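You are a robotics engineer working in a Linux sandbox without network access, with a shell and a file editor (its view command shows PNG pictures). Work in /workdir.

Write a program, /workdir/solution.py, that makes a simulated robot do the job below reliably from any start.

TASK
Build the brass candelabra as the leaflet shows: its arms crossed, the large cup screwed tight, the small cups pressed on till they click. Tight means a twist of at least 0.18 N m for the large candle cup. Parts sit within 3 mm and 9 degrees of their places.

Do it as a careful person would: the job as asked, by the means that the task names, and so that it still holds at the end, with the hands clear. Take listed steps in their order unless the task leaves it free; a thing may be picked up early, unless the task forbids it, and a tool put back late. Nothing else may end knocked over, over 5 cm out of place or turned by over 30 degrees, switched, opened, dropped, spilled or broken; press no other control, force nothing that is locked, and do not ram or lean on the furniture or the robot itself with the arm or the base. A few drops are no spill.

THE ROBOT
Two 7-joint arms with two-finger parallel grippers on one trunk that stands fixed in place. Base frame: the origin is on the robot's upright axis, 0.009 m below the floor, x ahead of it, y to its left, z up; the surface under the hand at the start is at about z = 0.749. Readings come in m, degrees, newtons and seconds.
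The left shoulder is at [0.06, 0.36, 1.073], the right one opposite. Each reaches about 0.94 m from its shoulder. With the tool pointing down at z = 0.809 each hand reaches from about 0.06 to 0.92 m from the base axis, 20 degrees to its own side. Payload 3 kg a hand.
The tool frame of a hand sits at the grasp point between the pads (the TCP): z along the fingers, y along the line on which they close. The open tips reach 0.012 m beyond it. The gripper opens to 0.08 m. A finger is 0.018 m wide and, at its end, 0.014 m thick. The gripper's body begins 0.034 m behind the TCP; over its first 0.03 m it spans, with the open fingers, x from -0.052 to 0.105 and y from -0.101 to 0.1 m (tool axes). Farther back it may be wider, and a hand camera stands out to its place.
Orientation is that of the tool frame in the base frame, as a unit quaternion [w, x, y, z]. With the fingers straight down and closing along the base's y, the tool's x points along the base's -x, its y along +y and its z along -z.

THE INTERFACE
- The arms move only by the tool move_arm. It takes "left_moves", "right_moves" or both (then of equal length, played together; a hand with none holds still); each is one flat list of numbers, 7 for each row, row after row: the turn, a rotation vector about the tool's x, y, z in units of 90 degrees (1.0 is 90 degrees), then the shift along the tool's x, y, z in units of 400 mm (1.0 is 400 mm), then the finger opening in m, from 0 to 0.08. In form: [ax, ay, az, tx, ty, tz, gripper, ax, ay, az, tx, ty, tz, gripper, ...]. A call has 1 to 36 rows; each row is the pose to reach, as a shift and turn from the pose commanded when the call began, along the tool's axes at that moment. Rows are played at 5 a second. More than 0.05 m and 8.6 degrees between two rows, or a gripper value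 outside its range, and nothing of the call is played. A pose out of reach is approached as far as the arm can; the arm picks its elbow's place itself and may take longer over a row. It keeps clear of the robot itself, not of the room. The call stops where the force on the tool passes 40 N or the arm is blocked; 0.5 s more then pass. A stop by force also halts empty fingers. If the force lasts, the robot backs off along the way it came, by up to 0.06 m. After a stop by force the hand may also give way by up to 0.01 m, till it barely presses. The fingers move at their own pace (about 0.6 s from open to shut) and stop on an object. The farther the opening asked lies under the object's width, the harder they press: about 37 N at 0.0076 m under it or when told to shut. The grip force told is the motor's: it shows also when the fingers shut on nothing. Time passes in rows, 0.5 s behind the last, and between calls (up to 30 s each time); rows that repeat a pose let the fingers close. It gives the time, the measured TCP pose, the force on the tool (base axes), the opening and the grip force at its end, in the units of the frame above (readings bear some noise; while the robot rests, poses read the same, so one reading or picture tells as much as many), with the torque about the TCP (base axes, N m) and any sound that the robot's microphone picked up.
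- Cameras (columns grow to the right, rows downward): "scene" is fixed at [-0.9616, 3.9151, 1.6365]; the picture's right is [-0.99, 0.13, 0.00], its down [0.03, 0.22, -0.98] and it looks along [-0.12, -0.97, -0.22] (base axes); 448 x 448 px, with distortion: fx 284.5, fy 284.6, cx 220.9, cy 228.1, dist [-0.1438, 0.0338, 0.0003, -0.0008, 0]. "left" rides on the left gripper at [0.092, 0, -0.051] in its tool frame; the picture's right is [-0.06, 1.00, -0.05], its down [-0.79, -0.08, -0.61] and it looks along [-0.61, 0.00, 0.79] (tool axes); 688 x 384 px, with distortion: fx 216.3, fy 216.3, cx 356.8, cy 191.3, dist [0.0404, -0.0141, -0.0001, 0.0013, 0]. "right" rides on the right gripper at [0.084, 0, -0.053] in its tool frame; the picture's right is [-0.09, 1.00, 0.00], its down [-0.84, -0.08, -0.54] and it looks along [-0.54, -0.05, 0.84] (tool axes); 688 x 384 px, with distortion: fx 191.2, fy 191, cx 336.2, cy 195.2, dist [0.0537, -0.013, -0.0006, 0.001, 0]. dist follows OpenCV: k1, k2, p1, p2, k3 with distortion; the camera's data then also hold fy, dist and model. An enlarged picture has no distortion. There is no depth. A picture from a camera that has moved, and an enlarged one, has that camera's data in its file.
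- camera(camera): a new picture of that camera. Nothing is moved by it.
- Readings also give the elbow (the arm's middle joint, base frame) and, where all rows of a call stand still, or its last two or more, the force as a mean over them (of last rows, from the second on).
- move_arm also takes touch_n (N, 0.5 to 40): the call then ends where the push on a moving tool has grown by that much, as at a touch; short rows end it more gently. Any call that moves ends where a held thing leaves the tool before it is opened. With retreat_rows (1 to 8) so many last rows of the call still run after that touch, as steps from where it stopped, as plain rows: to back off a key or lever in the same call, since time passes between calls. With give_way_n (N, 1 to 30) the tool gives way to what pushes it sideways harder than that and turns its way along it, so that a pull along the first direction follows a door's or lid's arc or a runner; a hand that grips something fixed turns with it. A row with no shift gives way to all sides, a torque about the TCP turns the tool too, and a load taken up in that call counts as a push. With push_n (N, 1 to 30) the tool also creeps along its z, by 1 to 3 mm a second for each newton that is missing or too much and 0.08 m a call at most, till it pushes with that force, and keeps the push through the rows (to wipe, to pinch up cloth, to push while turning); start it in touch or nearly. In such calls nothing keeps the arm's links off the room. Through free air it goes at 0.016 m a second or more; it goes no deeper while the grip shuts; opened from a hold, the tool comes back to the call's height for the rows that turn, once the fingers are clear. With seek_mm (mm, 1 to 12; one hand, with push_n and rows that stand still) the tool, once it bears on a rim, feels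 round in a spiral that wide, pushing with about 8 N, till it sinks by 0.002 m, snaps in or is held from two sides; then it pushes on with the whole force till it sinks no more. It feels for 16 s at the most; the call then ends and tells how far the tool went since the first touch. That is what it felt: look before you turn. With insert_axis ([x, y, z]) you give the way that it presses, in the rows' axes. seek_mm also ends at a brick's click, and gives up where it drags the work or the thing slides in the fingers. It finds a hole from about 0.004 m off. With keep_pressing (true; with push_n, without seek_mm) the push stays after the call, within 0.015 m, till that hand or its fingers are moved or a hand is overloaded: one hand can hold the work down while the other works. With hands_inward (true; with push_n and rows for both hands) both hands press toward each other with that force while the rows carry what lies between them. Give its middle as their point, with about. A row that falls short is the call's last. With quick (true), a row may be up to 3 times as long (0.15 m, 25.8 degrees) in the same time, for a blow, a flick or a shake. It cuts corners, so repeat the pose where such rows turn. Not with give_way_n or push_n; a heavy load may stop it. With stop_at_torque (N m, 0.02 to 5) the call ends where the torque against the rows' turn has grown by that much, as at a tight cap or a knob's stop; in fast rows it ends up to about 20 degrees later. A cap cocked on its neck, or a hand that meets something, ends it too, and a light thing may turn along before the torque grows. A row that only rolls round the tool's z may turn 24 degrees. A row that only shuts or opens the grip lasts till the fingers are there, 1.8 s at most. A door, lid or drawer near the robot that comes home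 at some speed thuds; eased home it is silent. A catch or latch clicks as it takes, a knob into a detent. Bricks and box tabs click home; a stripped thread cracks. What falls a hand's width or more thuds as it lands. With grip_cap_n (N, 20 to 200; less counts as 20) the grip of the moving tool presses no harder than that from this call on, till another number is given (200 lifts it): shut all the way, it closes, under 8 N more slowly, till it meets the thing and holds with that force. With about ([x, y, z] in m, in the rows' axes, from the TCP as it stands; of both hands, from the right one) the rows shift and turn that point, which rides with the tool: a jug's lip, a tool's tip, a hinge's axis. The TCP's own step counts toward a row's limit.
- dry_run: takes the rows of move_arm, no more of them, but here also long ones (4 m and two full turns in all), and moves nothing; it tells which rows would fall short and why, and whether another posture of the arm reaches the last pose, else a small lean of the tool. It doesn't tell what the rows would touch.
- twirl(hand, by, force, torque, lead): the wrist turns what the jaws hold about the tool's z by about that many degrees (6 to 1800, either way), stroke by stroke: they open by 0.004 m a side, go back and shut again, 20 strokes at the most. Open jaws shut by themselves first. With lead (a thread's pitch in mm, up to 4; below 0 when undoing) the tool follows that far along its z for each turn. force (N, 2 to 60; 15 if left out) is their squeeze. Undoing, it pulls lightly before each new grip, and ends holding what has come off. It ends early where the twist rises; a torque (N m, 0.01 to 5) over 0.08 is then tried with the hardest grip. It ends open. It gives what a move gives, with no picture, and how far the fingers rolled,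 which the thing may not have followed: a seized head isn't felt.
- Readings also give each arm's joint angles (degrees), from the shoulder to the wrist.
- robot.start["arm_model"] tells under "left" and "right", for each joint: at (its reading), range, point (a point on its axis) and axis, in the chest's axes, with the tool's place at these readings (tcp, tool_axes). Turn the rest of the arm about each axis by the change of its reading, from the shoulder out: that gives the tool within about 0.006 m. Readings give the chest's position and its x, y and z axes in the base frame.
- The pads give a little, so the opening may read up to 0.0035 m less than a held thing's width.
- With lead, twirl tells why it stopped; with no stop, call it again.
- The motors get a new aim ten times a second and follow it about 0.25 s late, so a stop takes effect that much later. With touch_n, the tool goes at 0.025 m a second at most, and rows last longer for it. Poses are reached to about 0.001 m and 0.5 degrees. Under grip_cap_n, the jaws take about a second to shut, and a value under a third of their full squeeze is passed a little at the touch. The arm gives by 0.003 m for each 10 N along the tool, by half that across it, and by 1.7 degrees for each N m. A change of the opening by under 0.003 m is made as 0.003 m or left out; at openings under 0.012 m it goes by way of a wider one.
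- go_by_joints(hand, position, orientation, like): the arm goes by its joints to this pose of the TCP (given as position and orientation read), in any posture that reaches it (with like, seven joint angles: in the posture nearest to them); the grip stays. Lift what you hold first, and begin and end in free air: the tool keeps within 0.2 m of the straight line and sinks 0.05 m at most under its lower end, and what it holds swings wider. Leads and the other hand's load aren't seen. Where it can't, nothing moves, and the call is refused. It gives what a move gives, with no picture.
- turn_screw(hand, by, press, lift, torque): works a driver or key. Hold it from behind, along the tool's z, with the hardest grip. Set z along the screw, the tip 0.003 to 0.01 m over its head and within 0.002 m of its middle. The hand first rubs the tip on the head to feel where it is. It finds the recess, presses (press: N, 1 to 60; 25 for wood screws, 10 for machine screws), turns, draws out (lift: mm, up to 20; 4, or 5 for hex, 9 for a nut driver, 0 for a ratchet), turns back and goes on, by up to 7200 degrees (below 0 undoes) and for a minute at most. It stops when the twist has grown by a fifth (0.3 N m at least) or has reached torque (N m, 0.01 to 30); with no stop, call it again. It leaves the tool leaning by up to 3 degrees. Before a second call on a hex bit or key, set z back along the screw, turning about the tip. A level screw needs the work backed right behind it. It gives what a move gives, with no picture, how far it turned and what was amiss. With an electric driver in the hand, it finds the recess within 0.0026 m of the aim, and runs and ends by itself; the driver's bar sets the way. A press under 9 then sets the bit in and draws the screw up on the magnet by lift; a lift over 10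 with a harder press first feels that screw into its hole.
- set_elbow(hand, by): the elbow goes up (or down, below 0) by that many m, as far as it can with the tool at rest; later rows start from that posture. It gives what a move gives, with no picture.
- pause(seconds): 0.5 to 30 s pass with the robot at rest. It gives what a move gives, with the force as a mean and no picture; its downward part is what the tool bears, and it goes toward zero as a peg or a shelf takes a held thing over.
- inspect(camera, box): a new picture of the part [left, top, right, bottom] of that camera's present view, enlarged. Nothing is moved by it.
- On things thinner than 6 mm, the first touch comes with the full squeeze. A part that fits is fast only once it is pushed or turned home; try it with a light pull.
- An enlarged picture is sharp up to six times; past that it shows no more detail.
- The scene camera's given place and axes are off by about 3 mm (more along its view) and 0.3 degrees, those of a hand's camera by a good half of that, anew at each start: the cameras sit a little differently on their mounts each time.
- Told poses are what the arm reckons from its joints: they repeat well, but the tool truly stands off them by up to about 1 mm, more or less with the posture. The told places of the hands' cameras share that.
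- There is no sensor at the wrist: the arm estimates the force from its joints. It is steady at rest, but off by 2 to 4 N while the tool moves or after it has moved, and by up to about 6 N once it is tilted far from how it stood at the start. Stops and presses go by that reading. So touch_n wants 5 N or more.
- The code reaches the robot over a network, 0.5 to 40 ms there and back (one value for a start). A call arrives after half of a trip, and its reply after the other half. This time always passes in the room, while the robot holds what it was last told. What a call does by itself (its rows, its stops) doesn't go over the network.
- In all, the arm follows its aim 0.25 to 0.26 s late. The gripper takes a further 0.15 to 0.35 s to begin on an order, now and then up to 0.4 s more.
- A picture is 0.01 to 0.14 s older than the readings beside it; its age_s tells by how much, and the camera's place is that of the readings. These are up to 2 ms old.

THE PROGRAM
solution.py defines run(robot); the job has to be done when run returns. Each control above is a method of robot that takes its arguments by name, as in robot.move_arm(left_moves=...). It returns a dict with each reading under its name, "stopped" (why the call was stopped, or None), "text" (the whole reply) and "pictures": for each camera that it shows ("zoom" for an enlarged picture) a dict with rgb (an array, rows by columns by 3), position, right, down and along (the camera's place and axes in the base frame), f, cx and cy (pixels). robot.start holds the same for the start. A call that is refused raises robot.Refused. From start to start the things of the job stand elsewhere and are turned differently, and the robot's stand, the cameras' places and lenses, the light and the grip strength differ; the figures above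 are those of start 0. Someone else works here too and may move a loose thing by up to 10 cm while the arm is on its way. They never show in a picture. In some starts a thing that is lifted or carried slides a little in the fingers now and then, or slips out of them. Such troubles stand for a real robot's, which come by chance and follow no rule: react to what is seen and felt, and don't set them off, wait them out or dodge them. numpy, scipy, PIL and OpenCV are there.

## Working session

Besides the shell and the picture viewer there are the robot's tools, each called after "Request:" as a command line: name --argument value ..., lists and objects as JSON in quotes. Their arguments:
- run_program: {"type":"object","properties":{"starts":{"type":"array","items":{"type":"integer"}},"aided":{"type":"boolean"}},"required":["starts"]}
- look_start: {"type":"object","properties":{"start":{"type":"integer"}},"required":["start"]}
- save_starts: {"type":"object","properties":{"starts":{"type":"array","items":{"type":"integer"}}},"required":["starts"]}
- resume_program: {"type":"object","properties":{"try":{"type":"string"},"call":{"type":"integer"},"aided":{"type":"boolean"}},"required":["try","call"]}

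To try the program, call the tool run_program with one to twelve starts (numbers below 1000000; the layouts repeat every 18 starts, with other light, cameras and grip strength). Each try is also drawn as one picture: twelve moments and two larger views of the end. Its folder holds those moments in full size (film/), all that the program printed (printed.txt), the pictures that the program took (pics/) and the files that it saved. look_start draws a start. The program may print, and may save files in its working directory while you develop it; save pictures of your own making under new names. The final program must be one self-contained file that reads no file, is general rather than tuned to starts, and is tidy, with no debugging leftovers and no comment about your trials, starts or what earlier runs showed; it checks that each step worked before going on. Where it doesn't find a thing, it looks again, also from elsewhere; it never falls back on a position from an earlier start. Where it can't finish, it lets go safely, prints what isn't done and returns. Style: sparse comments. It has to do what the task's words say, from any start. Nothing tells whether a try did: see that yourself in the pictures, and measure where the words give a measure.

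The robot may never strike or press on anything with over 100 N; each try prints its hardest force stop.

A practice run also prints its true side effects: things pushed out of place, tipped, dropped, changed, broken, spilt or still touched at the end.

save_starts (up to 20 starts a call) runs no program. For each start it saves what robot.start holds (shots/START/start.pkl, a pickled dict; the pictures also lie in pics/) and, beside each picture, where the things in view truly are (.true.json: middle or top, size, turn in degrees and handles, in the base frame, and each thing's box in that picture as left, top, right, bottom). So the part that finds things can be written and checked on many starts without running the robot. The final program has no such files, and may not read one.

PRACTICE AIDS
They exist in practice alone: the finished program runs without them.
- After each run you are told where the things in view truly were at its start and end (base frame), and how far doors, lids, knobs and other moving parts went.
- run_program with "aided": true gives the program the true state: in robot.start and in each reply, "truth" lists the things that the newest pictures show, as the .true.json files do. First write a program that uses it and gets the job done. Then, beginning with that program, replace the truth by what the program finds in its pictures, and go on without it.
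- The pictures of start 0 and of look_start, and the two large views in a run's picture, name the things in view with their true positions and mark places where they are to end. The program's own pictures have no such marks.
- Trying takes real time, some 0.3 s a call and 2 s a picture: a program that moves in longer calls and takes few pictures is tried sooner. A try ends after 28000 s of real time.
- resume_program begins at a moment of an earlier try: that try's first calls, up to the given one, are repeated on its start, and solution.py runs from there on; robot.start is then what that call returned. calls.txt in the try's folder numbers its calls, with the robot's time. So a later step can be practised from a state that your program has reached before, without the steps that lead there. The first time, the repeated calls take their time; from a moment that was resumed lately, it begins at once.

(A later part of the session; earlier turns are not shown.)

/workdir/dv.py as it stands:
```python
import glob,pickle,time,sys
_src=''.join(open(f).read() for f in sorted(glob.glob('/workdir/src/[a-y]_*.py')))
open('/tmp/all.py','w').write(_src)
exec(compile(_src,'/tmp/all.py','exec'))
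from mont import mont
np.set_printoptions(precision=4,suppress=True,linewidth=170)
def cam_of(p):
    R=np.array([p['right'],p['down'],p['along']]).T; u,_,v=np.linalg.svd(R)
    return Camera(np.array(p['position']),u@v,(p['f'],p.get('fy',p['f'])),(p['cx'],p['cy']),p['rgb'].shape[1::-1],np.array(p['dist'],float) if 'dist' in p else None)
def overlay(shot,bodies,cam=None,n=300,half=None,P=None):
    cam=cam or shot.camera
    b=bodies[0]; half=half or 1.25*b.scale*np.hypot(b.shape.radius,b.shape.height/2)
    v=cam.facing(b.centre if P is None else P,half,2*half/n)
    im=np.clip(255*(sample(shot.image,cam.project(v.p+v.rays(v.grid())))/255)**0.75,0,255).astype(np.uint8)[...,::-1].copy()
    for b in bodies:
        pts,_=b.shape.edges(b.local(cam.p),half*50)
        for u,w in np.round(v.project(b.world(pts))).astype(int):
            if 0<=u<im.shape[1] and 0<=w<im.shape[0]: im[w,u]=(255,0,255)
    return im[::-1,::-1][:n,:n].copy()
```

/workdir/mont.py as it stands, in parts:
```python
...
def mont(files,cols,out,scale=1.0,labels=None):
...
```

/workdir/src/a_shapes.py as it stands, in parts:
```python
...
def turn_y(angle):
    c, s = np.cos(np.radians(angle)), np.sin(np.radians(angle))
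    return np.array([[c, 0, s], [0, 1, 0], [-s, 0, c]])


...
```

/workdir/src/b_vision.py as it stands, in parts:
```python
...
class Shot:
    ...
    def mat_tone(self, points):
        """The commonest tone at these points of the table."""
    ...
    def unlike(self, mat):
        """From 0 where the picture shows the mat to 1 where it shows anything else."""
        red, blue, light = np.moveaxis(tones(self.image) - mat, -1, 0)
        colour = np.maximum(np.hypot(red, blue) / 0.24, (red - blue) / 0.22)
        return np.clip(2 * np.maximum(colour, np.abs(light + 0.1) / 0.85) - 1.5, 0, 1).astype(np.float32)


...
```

```bash
cd /workdir && cat lib0.py && cat mont.py && cat exp6.py && ls runs
```

```text
import numpy as np, cv2, pickle, json, time
from scipy.spatial.transform import Rotation as Rot
def q2R(q): return Rot.from_quat([q[1],q[2],q[3],q[0]]).as_matrix()
def Rz(a): return Rot.from_euler('z',a,degrees=True).as_matrix()
def Ry(a): return Rot.from_euler('y',a,degrees=True).as_matrix()
def Rx(a): return Rot.from_euler('x',a,degrees=True).as_matrix()
DOWN=np.diag([-1.,1,-1])
class Bot:
    def __init__(s,robot):
        s.r=robot; s.last=robot.start if 'left_position' in robot.start else robot.pause(seconds=0.5); s.open={'left':0.08,'right':0.08}
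        s.cam={}; s.pic0={}
        for h in ('left','right'):
            p,R=s.pose(h); c=robot.start['pictures'].get(h) or robot.camera(camera=h)['pictures'][h]
            s.pic0[h]=c; s.cam[h]=(R.T@(c['position']-p), R.T@np.array([c['right'],c['down'],c['along']]).T)
    def pose(s,h): return np.array(s.last[h+'_position']),q2R(s.last[h+'_orientation'])
    def rows(s,h,p,R,g,step=0.04,turn=8):
        p0,R0=s.pose(h)
        rv=Rot.from_matrix(R0.T@R).as_rotvec(degrees=True); d=R0.T@(np.array(p)-p0)
        n=int(max(1,np.ceil(np.linalg.norm(d)/step),np.ceil(np.linalg.norm(rv)/turn)))
        return [list(rv*k/n/90)+list(d*k/n/0.4)+[g] for k in range(1,n+1)]
    def go(s,h,p,R,g=None,step=0.04,turn=8,**kw):
        if g is not None: s.open[h]=g
        rows=s.rows(h,p,R,s.open[h],step,turn)
        s.last=s.r.move_arm(**{h+'_moves':[float(x) for r in rows[:36] for x in r]},**kw)
        if s.last['stopped']: pass
        elif len(rows)>36: return s.go(h,p,R,g,step,turn,**kw)
        return s.last
def project(c,P):
    P=np.atleast_2d(P)-c['position']
    z=P@c['along']; x=P@c['right']/z; y=P@c['down']/z
    k1,k2,p1,p2,k3=c.get('dist',np.zeros(5)); r2=x*x+y*y
    k=1+k1*r2+k2*r2*r2+k3*r2**3
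    return np.c_[c['cx']+c['f']*(x*k+2*p1*x*y+p2*(r2+2*x*x)), c['cy']+c.get('fy',c['f'])*(y*k+p1*(r2+2*y*y)+2*p2*x*y)]
class Rec:
    def __init__(s,robot,b):
        s.r=robot;s.b=b;s.out={'start':{k:v for k,v in robot.start.items() if k!='pictures'},'pics':[]}
    def shot(s,h,tag,P=None,zoom=6):
        if P is None: r=s.r.camera(camera=h)
        else:
            p,R=s.b.pose(h); c=dict(s.b.pic0[h]); t,C=s.b.cam[h]; C=R@C
            c.update(position=p+R@t,right=C[:,0],down=C[:,1],along=C[:,2])
            u,v=project(c,P)[0]; w=192/zoom
            r=s.r.inspect(camera=h,box=[u-w,v-w,u+w,v+w])
        p=list(r['pictures'].values())[0]; p['hand']=h;p['tag']=tag;p['tool']={k:s.b.pose(k) for k in ('left','right')};p['P']=P;p['truth']=r.get('truth')
        s.out['pics'].append(p); return p
    def save(s): pickle.dump(s.out,open('data.pkl','wb'))
def lookpose(b,h,P,d,yaw,elev):
    t,C=b.cam[h]
    a=np.degrees(np.arctan2(-C[0,2],C[2,2]))-8
    R=Rz(yaw)@Ry(-(90-elev-a))@DOWN
    v=Rz(yaw)@np.array([np.cos(np.radians(elev)),0,-np.sin(np.radians(elev))])
    return np.array(P)-d*v-R@t,R
def brief(tag,r,h):
    ex=[l[:150] for l in r['text'].split('\n') if not l.startswith(('left_','right_','chest','time','stopped in','stops so')) and 'joints allow' not in l]
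    print(tag,r['time'],r[h+'_position'],r[h+'_contact_force'],r[h+'_wrist_torque'],r[h+'_opening'],r[h+'_gripper_force'],'|',(r['stopped'] or '')[:90],'|',ex)
import sys,cv2,numpy as np
def mont(files,cols,out,scale=1.0,labels=None):
    ims=[cv2.imread(f) if isinstance(f,str) else f for f in files]
    ims=[cv2.resize(i,None,fx=scale,fy=scale,interpolation=cv2.INTER_AREA if scale<1 else cv2.INTER_CUBIC) for i in ims]
    h=max(i.shape[0] for i in ims);w=max(i.shape[1] for i in ims)
    rows=(len(ims)+cols-1)//cols
    M=np.zeros((rows*h,cols*w,3),np.uint8)
    for k,i in enumerate(ims):
        i=i.copy()
        lab=labels[k] if labels else (files[k].split('/')[-1][:-4] if isinstance(files[k],str) else str(k))
        cv2.putText(i,lab,(3,12),0,0.4,(0,255,255),1)
        M[k//cols*h:k//cols*h+i.shape[0],k%cols*w:k%cols*w+i.shape[1]]=i
    cv2.imwrite(out,M)
if __name__=='__main__':
    mont(sys.argv[4:],int(sys.argv[2]),sys.argv[1],float(sys.argv[3]))
def run(robot):
    b=Bot(robot); rec=Rec(robot,b); b.open['right']=0
    S=1.02e-3; z0=0.7383
    def show(h,*ns):
        p=rec.shot(h,'full')
        for t in p['truth']:
            if any(n in t['name'] for n in ns) and t['foot_top_z'][1]>0.85: print('   ',t['name'][:9],t['centre'],t['yaw'],t['tilt'],t['foot_top_z'],end='')
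        print()
        return p['truth']
    def fresh(h,t):
        return min([u for u in robot.camera(camera=h)['truth'] if u['name']==t['name']],key=lambda u:np.linalg.norm(np.subtract(u['centre'],t['centre'])))
    def pick(h,t,gz,op=0.055):
        c=t['centre'];R=DOWN
        b.go(h,[c[0],c[1],1.05],R,op); z=z0+gz*S
        b.last=robot.go_by_joints(hand=h,position=[c[0],c[1],0.95],orientation=[0,0,1,0],like=[float(np.degrees(np.arctan2(0.36-c[1]*(1 if h=='left' else -1),c[0]-0.06))),0,0,140,0,40,0]); print(b.last[h+'_joint angles'])
        for k in (0.04,):
            b.go(h,[c[0],c[1],z+k],R); t=fresh(h,t); c=t['centre']
        b.go(h,[c[0],c[1],z+0.03],R); b.go(h,[c[0],c[1],z],R,step=0.01)
        r=b.go(h,[c[0],c[1],z],R,0.0); brief(t['name']+' grip',r,h); print(b.last[h+'_joint angles'])
        b.go(h,[c[0],c[1],1.06],R)
    def rows(h,R,**kw):
        b.last=robot.move_arm(**{h+'_moves':[float(x) for r in R for x in r]},**kw); return b.last
    try:
      home={'left':[0.4,0.5,1.1],'right':[0.4,-0.4,1.1]}
      h='right'; p,R=b.pose(h); b.go(h,p,R,0.05)
      b.go(h,p+[0,0,0.07],R,step=0.01); T=show(h,'large','foot'); p[:2]=[t for t in T if 'large' in t['name']][0]['centre'][:2]
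      r=b.last=robot.go_by_joints(hand=h,position=list(p+[0,0,0.07]),orientation=[0,-0.707,0.707,0],like=[48,10,0,110,0,60,-42])
      R=Rz(90)@DOWN; b.go(h,p+[0,0,0.01],R,step=0.01); b.go(h,p,R,step=0.01); rec.shot(h,'tw',p,2.5)
      for k in range(5):
        r=b.last=robot.twirl(hand=h,by=720,torque=0.25,lead=1.25); brief('twirl',r,h); print(r[h+'_joint angles']); show(h,'large','foot'); rec.shot(h,'tw',p,2.5)
        if r['stopped']: print(r['text'][-400:]); break
      p,R=b.pose(h); b.go(h,p,R,0.04); brief('empty',robot.pause(seconds=1),h); b.go(h,p,R,0); b.go(h,p+[0,0,0.012],R,step=0.002); b.last=robot.pause(seconds=1); brief('weigh',b.last,h); show(h,'large','foot'); b.go(h,p-[0,0,0.005],R,step=0.002)
      p,R=b.pose(h); b.go(h,p,R,0.06); b.go(h,p+[0,0,0.1],R); T=show(h,'large','foot','arm')
      b.last=robot.go_by_joints(hand=h,position=home[h],orientation=[0,0,1,0],like=[0,-20,0,140,0,60,0])
      L=[t for t in T if 'long' in t['name']][0]; Sh=[t for t in T if 'short c' in t['name']][0]
      for h,c,A,d,yaw in (('left',[0.634,0.381,0.754],L,95,-48),('right',[0.55,-0.217,0.754],L,-95,138),('right',[0.371,-0.137,0.754],Sh,66,48)):
        pick(h,dict(name='small candle cup',centre=c),24)
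        P=np.array(A['centre'])+Rz(A['yaw'])@[d*S,0,0]; top=A['foot_top_z'][1]; R=Rz(yaw)@DOWN
        b.go(h,[P[0],P[1],1.06],R); b.go(h,[P[0],P[1],top+24*S+0.02],R,step=0.02); rec.shot(h,'peg',np.r_[P[:2],top],2.5); b.go(h,[P[0],P[1],top+24*S+0.004],R,step=0.01)
        r=b.go(h,[P[0],P[1],top+24*S-0.012],R,step=0.001,touch_n=5); brief('peg touch %.4f'%top,r,h); show(h,'small','foot')
        for f in (10,15,20,25,30):
            r=rows(h,[[0]*7]*4,push_n=f); brief(f'push {f}',r,h); show(h,'small','foot')
            if 'click' in r['text']: break
        rec.shot(h,'peg',np.r_[P[:2],top],2.5)
        p,_=b.pose(h); b.go(h,p,R,0.045); b.go(h,[p[0],p[1],1.06],R); show(h,'small','foot'); b.go(h,home[h],DOWN)
    finally: rec.save()
002_start0
003_start0
004_start1
004_start2
004_start3
004_start4
004_start5
004_start6
005_start0
006_start0
007_start12
008_start12
009_start12
```

```bash
cd /workdir && python t1.py | tail -c 2500; ls runs/004_start1 runs/004_start1/pics; cat exp2.py | head -40
```

```text
0 rod [ 0.6  0.2 -0. ] 0.78 0.03 | 1 rod [-0.2  0.1 -0.2] 0.78 0.03 | 2 rod [ 0.6  2.7 -2. ] 0.59 0.03 | 3 rod [-0.6 -0.5  2.2] 0.56 0.02 | 4 disc [-0.2  0.5  0.9] 0.57 0.01 | 5 disc [-1.4  0.8 -0.7] 0.67 0.01 | 6 disc [ 0.5 -1.2 -1.3] 0.57 0.01 | 7 tall stem piece [-3.9 -0.4  1.7] 0.59 0.03 | 8 tall stem piece [-3.9 -0.2  1.7] 0.57 0.03 | 9 tall stem piece [-0.6 -0.8  0.3] 0.6 0.02 | 10 tall stem piece [-1.3 -1.1  0.2] 0.67 0.04 | 11 stem ball [ 0.6 -0.   0.5] 0.47 0.02 | 12 stem ball [-2.  -0.4  1.8] 0.44 0.02 | 13 stem ball [-0.1  2.5 -1.2] 0.66 0.01 | 14 stem ball [ 0.6  0.2 -1.6] 0.46 0.02 | 15 long arm [ 0.9 -2.9 -0.4] 0.64 0.09 | 16 long arm [ 0.8 -3.3 -0.3] 0.69 0.08 | 17 long arm [ 0.3  1.  -0.7] 0.63 0.06 | 18 long arm [-0.5 -0.3 -0.8] 0.68 0.08 | 19 long arm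 [-0.5 -0.3 -0.4] 0.56 0.06 | 20 stem spool [-1.2  0.3  1.4] 0.53 0.03 | 21 stem spool [-1.4  0.1  1.2] 0.52 0.03 | 22 stem spool [-0.2  2.5 -0.6] 0.76 0.01 | 23 stem spool [ 0.1  6.2 -1.4] 0.52 0.03 | 24 short arm [0.4 0.6 0.4] 0.54 0.07 | 25 short arm [-0.2  1.8 -0. ] 0.55 0.07 | 26 short arm [-1.  -0.1  1.1] 0.62 0.05 | 27 short arm [-1.  -0.3  1.4] 0.55 0.06 | 28 short arm [-0.8  0.4  0.5] 0.62 0.05 | 29 drip pan [-1.6 -0.2  0.7] 0.8 0.02 | 30 drip pan [-1.4  0.3  0.5] 0.82 0.02 | 31 drip pan [-1.   0.6 -0. ] 0.76 0.01 | 32 drip pan [-0.5 -0.5  0. ] 0.74 0.02 | 33 large cup [-0.8 -0.   0.7] 0.58 0.01 | 34 small cup [-2.2 -1.   1.7] 0.66 0.01 | runs/004_start1:
calls.txt
data.pkl
film
film.png
pics
printed.txt
solution.py

runs/004_start1/pics:
000_left.json
000_left.png
000_right.json
000_right.png
000_scene.json
000_scene.png
007_left.json
007_left.png
009_left.json
009_left.png
013_right.json
013_right.png
015_right.json
015_right.png
019_right.json
019_right.png
020_zoom.json
020_zoom.png
def run(robot):
    b=Bot(robot)
    out={'start':{k:v for k,v in robot.start.items() if k!='pictures'},'pics':[],'truth':{}}
    def shot(h,tag,box=None):
        r=robot.camera(camera=h) if box is None else robot.inspect(camera=h,box=box)
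        p=list(r['pictures'].values())[0]; p['hand']=h;p['tag']=tag;p['tool']=b.pose(h)
        out['pics'].append(p)
        for t in r['truth']: out['truth'][(t['name'],tuple(t['centre']))]=t
        return p
    for h,s in (('left',1),('right',-1)):
        p,R=b.pose(h); b.go(h,[p[0],p[1],1.12],R)
        b.go(h,[0.45,s*0.45,1.2],DOWN)
    for h,s in (('left',1),('right',-1)):
        for x,y in ((0.55,0.4),(0.55,0.1)):
            r=b.go(h,[x,s*y,1.2],Ry(20)@DOWN); shot(h,'over')
        b.go(h,[0.45,s*0.45,1.2],DOWN)
    L=[t for t in out['truth'].values() if 'leaflet' in t['name']][0]
    c=np.array(L['centre']); yaw=L['yaw']+90
    r=b.go('right',c+Rz(yaw)@np.array([-0.2,0,0.27]),Rz(yaw)@Ry(-25)@DOWN)
    pic=shot('right','leaf0')
    uv=project(pic,[c+Rz(yaw)@np.array([a*0.1,s*0.22,a*0.135]) for a in (-1,1) for s in (-1,1)])
    shot('right','leaf',[float(x) for x in (*uv.min(0),*uv.max(0))])
    pickle.dump(out,open('data.pkl','wb'))
```

View /workdir/v/a.png

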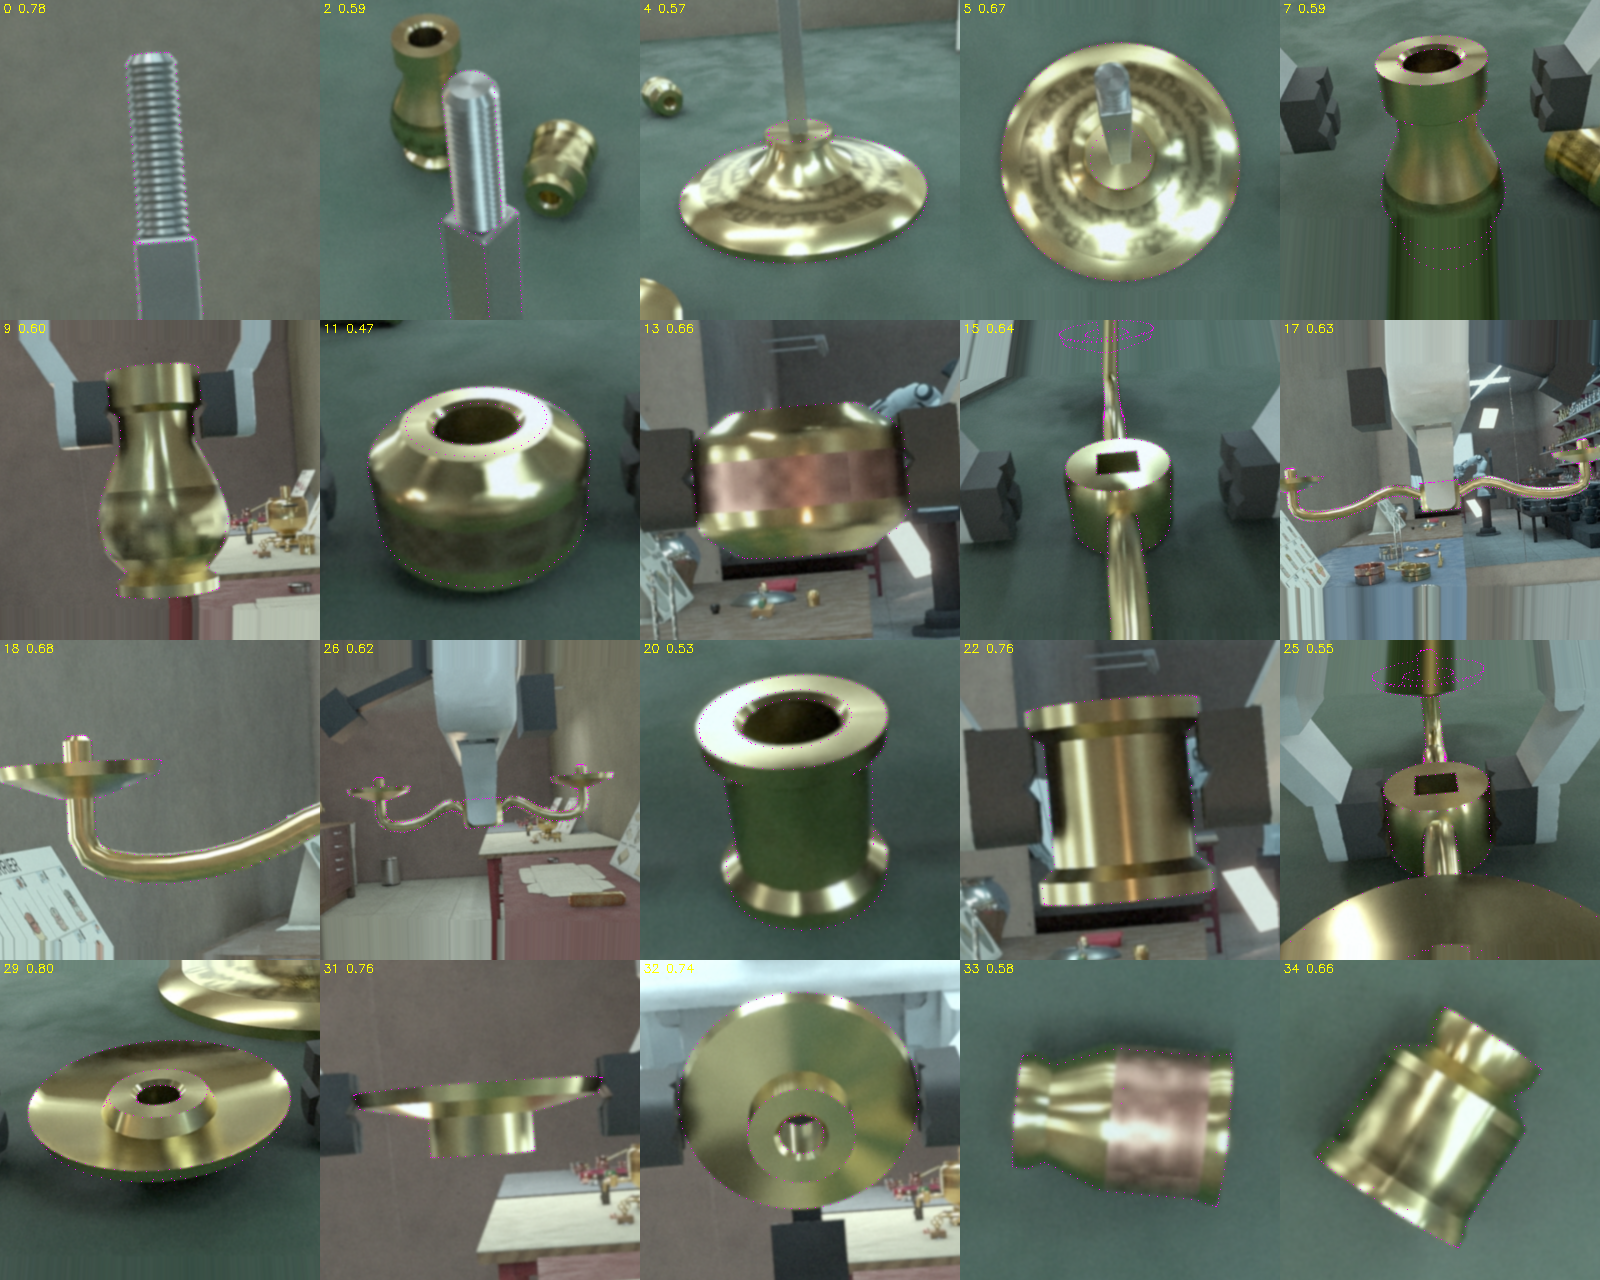

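```bash
cd /workdir && cat > t2.py <<'E'
from dv import *
ims=[]
for k,idx in ((1,(0,2)),(3,(1,2)),(6,(1,2))):
    D=pickle.load(open(f'runs/004_start{k}/data.pkl','rb'))
    for i in idx:
        p=D['pics'][i]
        s=Shot(p['rgb'],cam_of(p),p['tool'],0.08)
        g=np.array([[x,y,0.745] for x in np.arange(0.35,0.85,0.02) for y in np.arange(-.4,.5,0.02)])
        m=s.mat_tone(g); u=s.unlike(m); print(k,i,m,s.grain)
        im=p['rgb'][...,::-1].copy()
        cs,_=cv2.findContours((u>0.5).astype(np.uint8),cv2.RETR_LIST,cv2.CHAIN_APPROX_NONE)
        cv2.drawContours(im,cs,-1,(255,0,255),1)
        cs,_=cv2.findContours(s.hidden,cv2.RETR_LIST,cv2.CHAIN_APPROX_NONE)
        cv2.drawContours(im,cs,-1,(0,255,255),1)
        ims.append(im)
    print(sorted({t['name'] for t in D['truth'].values()}))
mont(ims,2,'v/a.png',1.1)
import pprint
pprint.pprint(D['start']['arm_model'],width=200,compact=True); print([k for k in D['start']])
E
python t2.py
```

```text
1 0 [-0.2688 -0.194   4.6133] 0.5881061553955078
1 2 [-0.1576 -0.1337  4.3877] 0.8742184638977051
['candelabra foot', 'candelabra leaflet', 'copper-banded stem ball', 'drip pan', 'large candle cup', 'long candelabra arm', 'short candelabra arm', 'short stem spool', 'small candle cup', 'tall stem piece']Traceback (most recent call last):
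  File "/workdir/t2.py", line 4, in <module>
    D=pickle.load(open(f'runs/004_start{k}/data.pkl','rb'))
                  ~~~~^^^^^^^^^^^^^^^^^^^^^^^^^^^^^^^^^^^^
FileNotFoundError: [Errno 2] No such file or directory: 'runs/004_start3/data.pkl'
```

View /workdir/v/a.png

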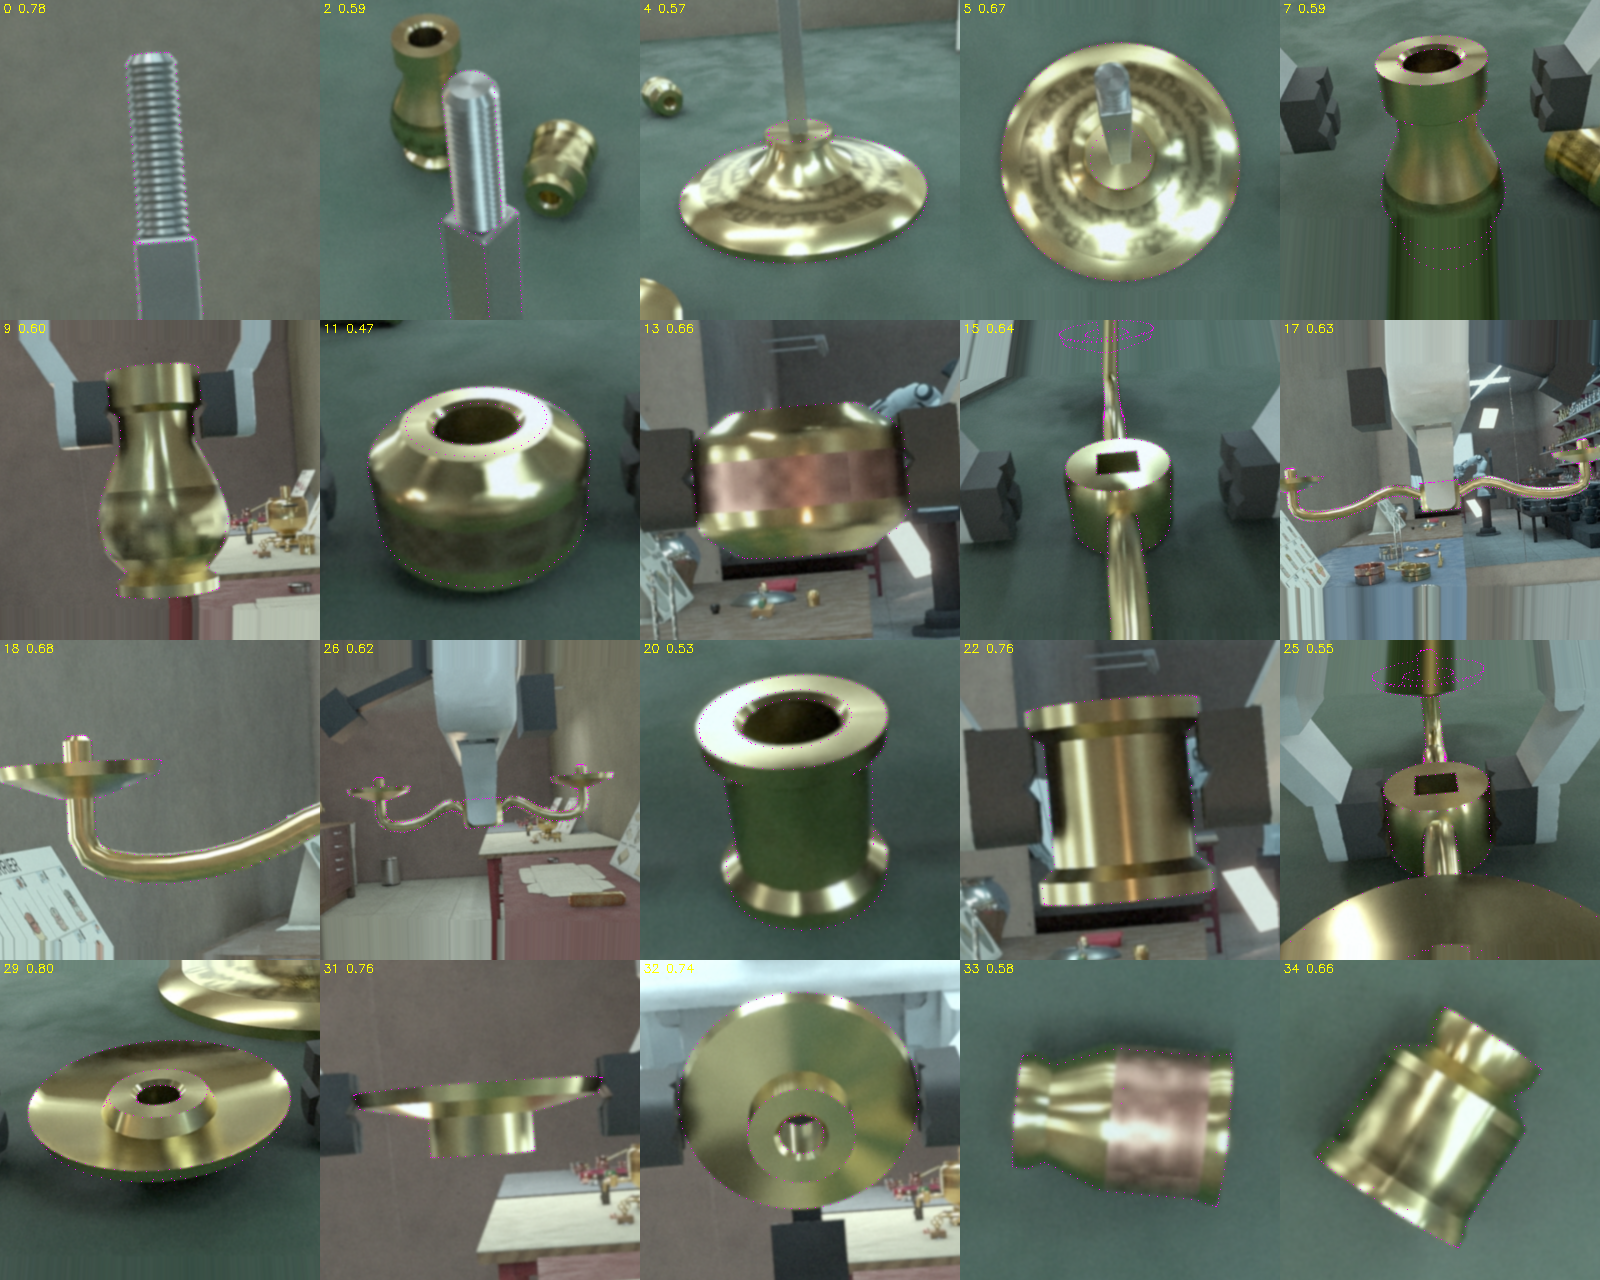

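```bash
cd /workdir && ls runs/004*/data.pkl; tail -3 runs/004_start3/printed.txt | cut -c1-300; rm v/a.png; sed -i 's/((1,(0,2)),(3,(1,2)),(6,(1,2)))/[(int(f.split("start")[1][0]),(1,2)) for f in sorted(glob.glob("runs\/004*\/data.pkl"))[:3]]/' t2.py; python t2.py
```

```text
runs/004_start1/data.pkl
    L=[t for t in out['truth'].values() if 'leaflet' in t['name']][0]
      ~~~~~~~~~~~~~~~~~~~~~~~~~~~~~~~~~~~~~~~~~~~~~~~~~~~~~~~~~~~~^^^
IndexError: list index out of range
1 1 [-0.2684 -0.1982  4.5083] 0.5660356283187866
1 2 [-0.1576 -0.1337  4.3877] 0.8742184638977051
['candelabra foot', 'candelabra leaflet', 'copper-banded stem ball', 'drip pan', 'large candle cup', 'long candelabra arm', 'short candelabra arm', 'short stem spool', 'small candle cup', 'tall stem piece']
{'left': {'at': [17.5, 9.13, 3.93, 114.78, -0.74, 56.1, 21.8],
          'axis': [[0.0, 0.0, -1.0], [0.3007, 0.9537, 0.0], [-0.1513, 0.0477, -0.9873], [0.3645, 0.9311, -0.0109], [-0.7708, 0.3082, 0.5575], [0.3712, 0.9285, -0.0001], [-0.0002, 0.0002, 1.0]],
          'point': [[0.06, 0.36, 0.0], [0.06, 0.36, 0.0], [0.1078, 0.3449, 0.312], [0.1836, 0.3151, 0.2989], [0.5227, 0.1807, 0.1533], [0.5227, 0.1807, 0.1533], [0.6044, 0.148, 0.0464]],
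          'range': [[-164.0, 164.0], [-99.0, 99.0], [-164.0, 164.0], [6.0, 174.0], [-164.0, 164.0], [-33.0, 179.0], [-209.0, 119.0]],
          'slides': [False, False, False, False, False, False, False],
          'tcp': [0.6045, 0.148, -0.0536],
          'tool_axes': [[-1.0, -0.0002, -0.0002], [-0.0002, 1.0, -0.0002], [0.0002, -0.0002, -1.0]]},
 'right': {'at': [1.14, -11.27, 4.76, 138.11, 1.15, 53.15, 5.12],
           'axis': [[0.0, 0.0, 1.0], [-0.0199, 0.9998, 0.0], [-0.1953, -0.0039, 0.9807], [-0.1013, 0.9947, -0.0162], [0.7968, 0.0713, -0.6001], [-0.0893, 0.996, -0.0001], [-0.0003, -0.0002, -1.0]],
           'point': [[0.06, -0.36, 0.0], [0.06, -0.36, 0.0], [-0.0017, -0.3612, 0.3099], [0.0788, -0.3528, 0.326], [0.4339, -0.3193, 0.1615], [0.4339, -0.3193, 0.1615], [0.5215, -0.3115, 0.0545]],
           'range': [[-164.0, 164.0], [-99.0, 99.0], [-164.0, 164.0], [6.0, 174.0], [-164.0, 164.0], [-33.0, 179.0], [-209.0, 119.0]],
           'slides': [False, False, False, False, False, False, False],
           'tcp': [0.5214, -0.3115, -0.0455],
           'tool_axes': [[-1.0, 0.0, 0.0003], [0.0, 1.0, -0.0002], [-0.0003, -0.0002, -1.0]]}}
['stopped', 'text', 'time', 'left_position', 'left_orientation', 'left_contact_force', 'left_wrist_torque', 'left_opening', 'left_gripper_force', 'left_joint angles', 'left_elbow', 'right_position', 'right_orientation', 'right_contact_force', 'right_wrist_torque', 'right_opening', 'right_gripper_force', 'right_joint angles', 'right_elbow', 'chest position', 'chest axes', 'truth', 'arm_model']
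```

```bash
cd /workdir && cat runs/004_start3/pics/007_left.json | tr -d ' \n' | cut -c1-600; ls runs/004_start3/pics | tr '\n' ' '; cat >> dv.py <<'E'
import json
def pic_of(f):
    p=json.load(open(f[:-4]+'.json')); p['rgb']=cv2.imread(f)[...,::-1].copy(); return p
E
cat > t2.py <<'E'
from dv import *
ims=[]
for k in (1,3,6):
    for f in sorted(glob.glob(f'runs/004_start{k}/pics/*.png'))[4:6]:
        p=pic_of(f); c=cam_of(p)
        s=Shot(p['rgb'],c,(np.array([0.55,0.1 if 'left' in f else -0.4,1.2]),turn_y(20)@np.diag([-1,1,-1])),0.08)
        g=np.array([[x,y,0.745] for x in np.arange(0.35,0.85,0.02) for y in np.arange(-.4,.5,0.02)])
        m=s.mat_tone(g); u=s.unlike(m); print(k,m,s.grain)
        im=p['rgb'][...,::-1].copy()
        cs,_=cv2.findContours((u>0.5).astype(np.uint8),cv2.RETR_LIST,cv2.CHAIN_APPROX_NONE)
        cv2.drawContours(im,cs,-1,(255,0,255),1)
        cs,_=cv2.findContours(s.hidden,cv2.RETR_LIST,cv2.CHAIN_APPROX_NONE)
        cv2.drawContours(im,cs,-1,(0,255,255),1)
        ims.append(im)
mont(ims,2,'v/a.png',1.1)
E
python t2.py
```

```text
{"position":[0.4868,0.3945,1.2805],"right":[-0.0067,0.9999,-0.015],"down":[0.9518,0.0108,0.3065],"along":[0.3066,-0.0122,-0.9517],"f":202.6,"cx":347.3,"cy":189.7,"fy":203.4,"dist":[0.0288,-0.008,-0.0012,-0.0006,0],"model":"radial","age_s":0.028}
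000_left.json 000_left.png 000_right.json 000_right.png 000_scene.json 000_scene.png 007_left.json 007_left.png 009_left.json 009_left.png 013_right.json 013_right.png 015_right.json 015_right.png 1 [-0.2684 -0.1982  4.5083] 0.5660356283187866
1 [-0.1576 -0.1338  4.3872] 0.8742184638977051
3 [-0.2348  0.0461  4.2576] 0.8406996130943298
3 [-0.2169 -0.0793  4.2327] 0.8121075630187988
6 [-0.248  -0.1586  4.3869] 0.9978888034820557
6 [-0.2789 -0.0969  4.5381] 0.8491201996803284
```

View /workdir/v/a.png

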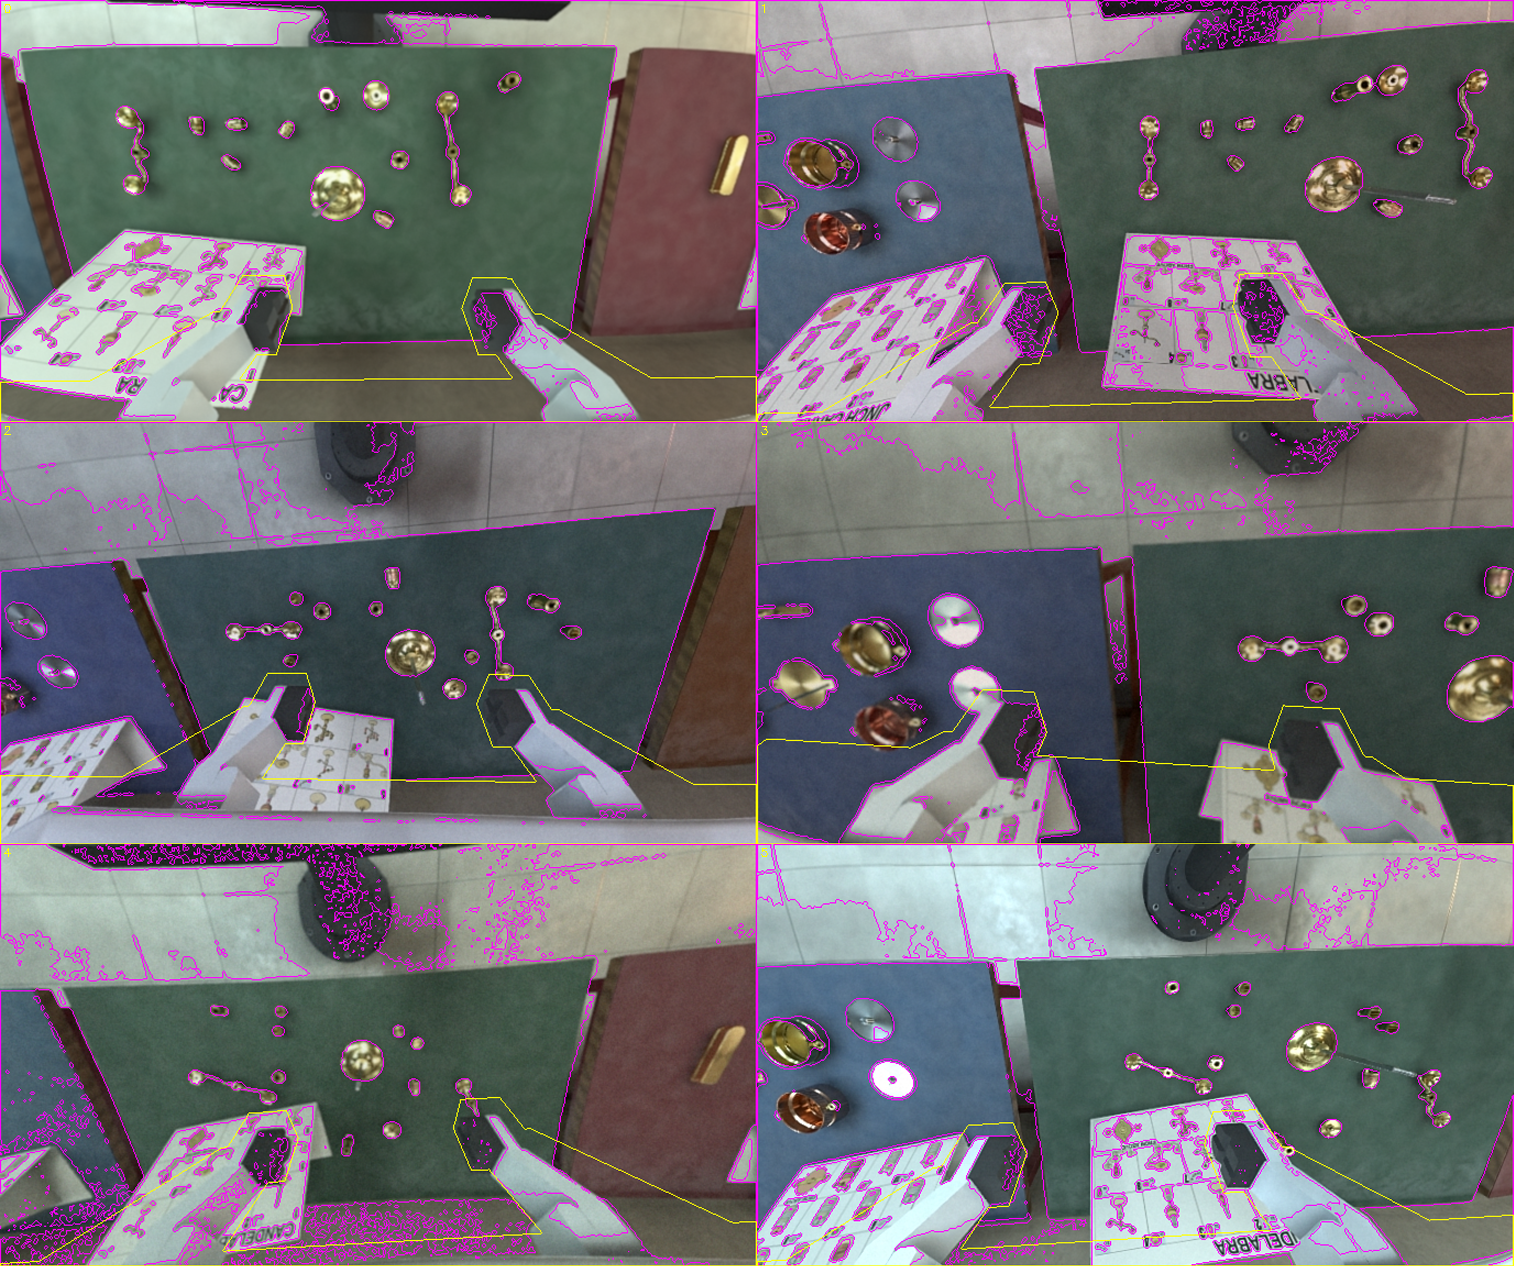

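```bash
cd /workdir
grep -h "go_by_joints" -B1 -A1 runs/009_start12/calls.txt | cut -c1-220 | head -20; grep -h inspect runs/005_start0/calls.txt | cut -c1-200 | sed -n 7,10p; python - <<'E'
import pickle
D=pickle.load(open('/workdir/runs/005_start0/data.pkl','rb'))
for i in (6,7,8,17): p=D['pics'][i]; print(p['hand'],p['rgb'].shape,p['f'],p['cx'],p['cy'],p.get('age_s'))
E
grep -h -i "heard\|leant\|out of reach" runs/00[6-9]*/printed.txt | cut -c1-330 | awk 'NR%4==1' | head -8
```

```text
180 310.6 s camera
181 314.6 s go_by_joints
182 316.5 s move_arm
--
203 454.8 s camera
204 457.7 s go_by_joints
205 460.4 s move_arm
206 463.0 s go_by_joints
207 464.5 s move_arm
--
234 495.3 s move_arm
235 497.5 s go_by_joints
236 498.8 s move_arm
--
263 531.4 s move_arm
264 532.5 s go_by_joints
265 533.9 s move_arm
16 22.5 s inspect
21 32.0 s inspect
23 33.3 s inspect
28 43.9 s inspect
right (382, 688, 3) 385.9 330.4 243.9 0.028
left (382, 688, 3) 548.8 320.9 -41.3 0.045
left (382, 688, 3) 548.8 321.6 -37.0 0.032
left (382, 688, 3) 649.1 355.8 278.0 0.051
tall open 24.2 [0.6596, -0.0102, 0.9352] [-0.1, -0.1, 1.4] [0.18, -0.06, 0.01] 0.0548 0.0 | None | ['heard: thud']
push 25 520.1 [0.5446, 0.0342, 0.9096] [-4.2, -5.7, 25.1] [-0.26, 0.42, 0.14] 0.0256 44.0 |  | ['heard: snap']
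```

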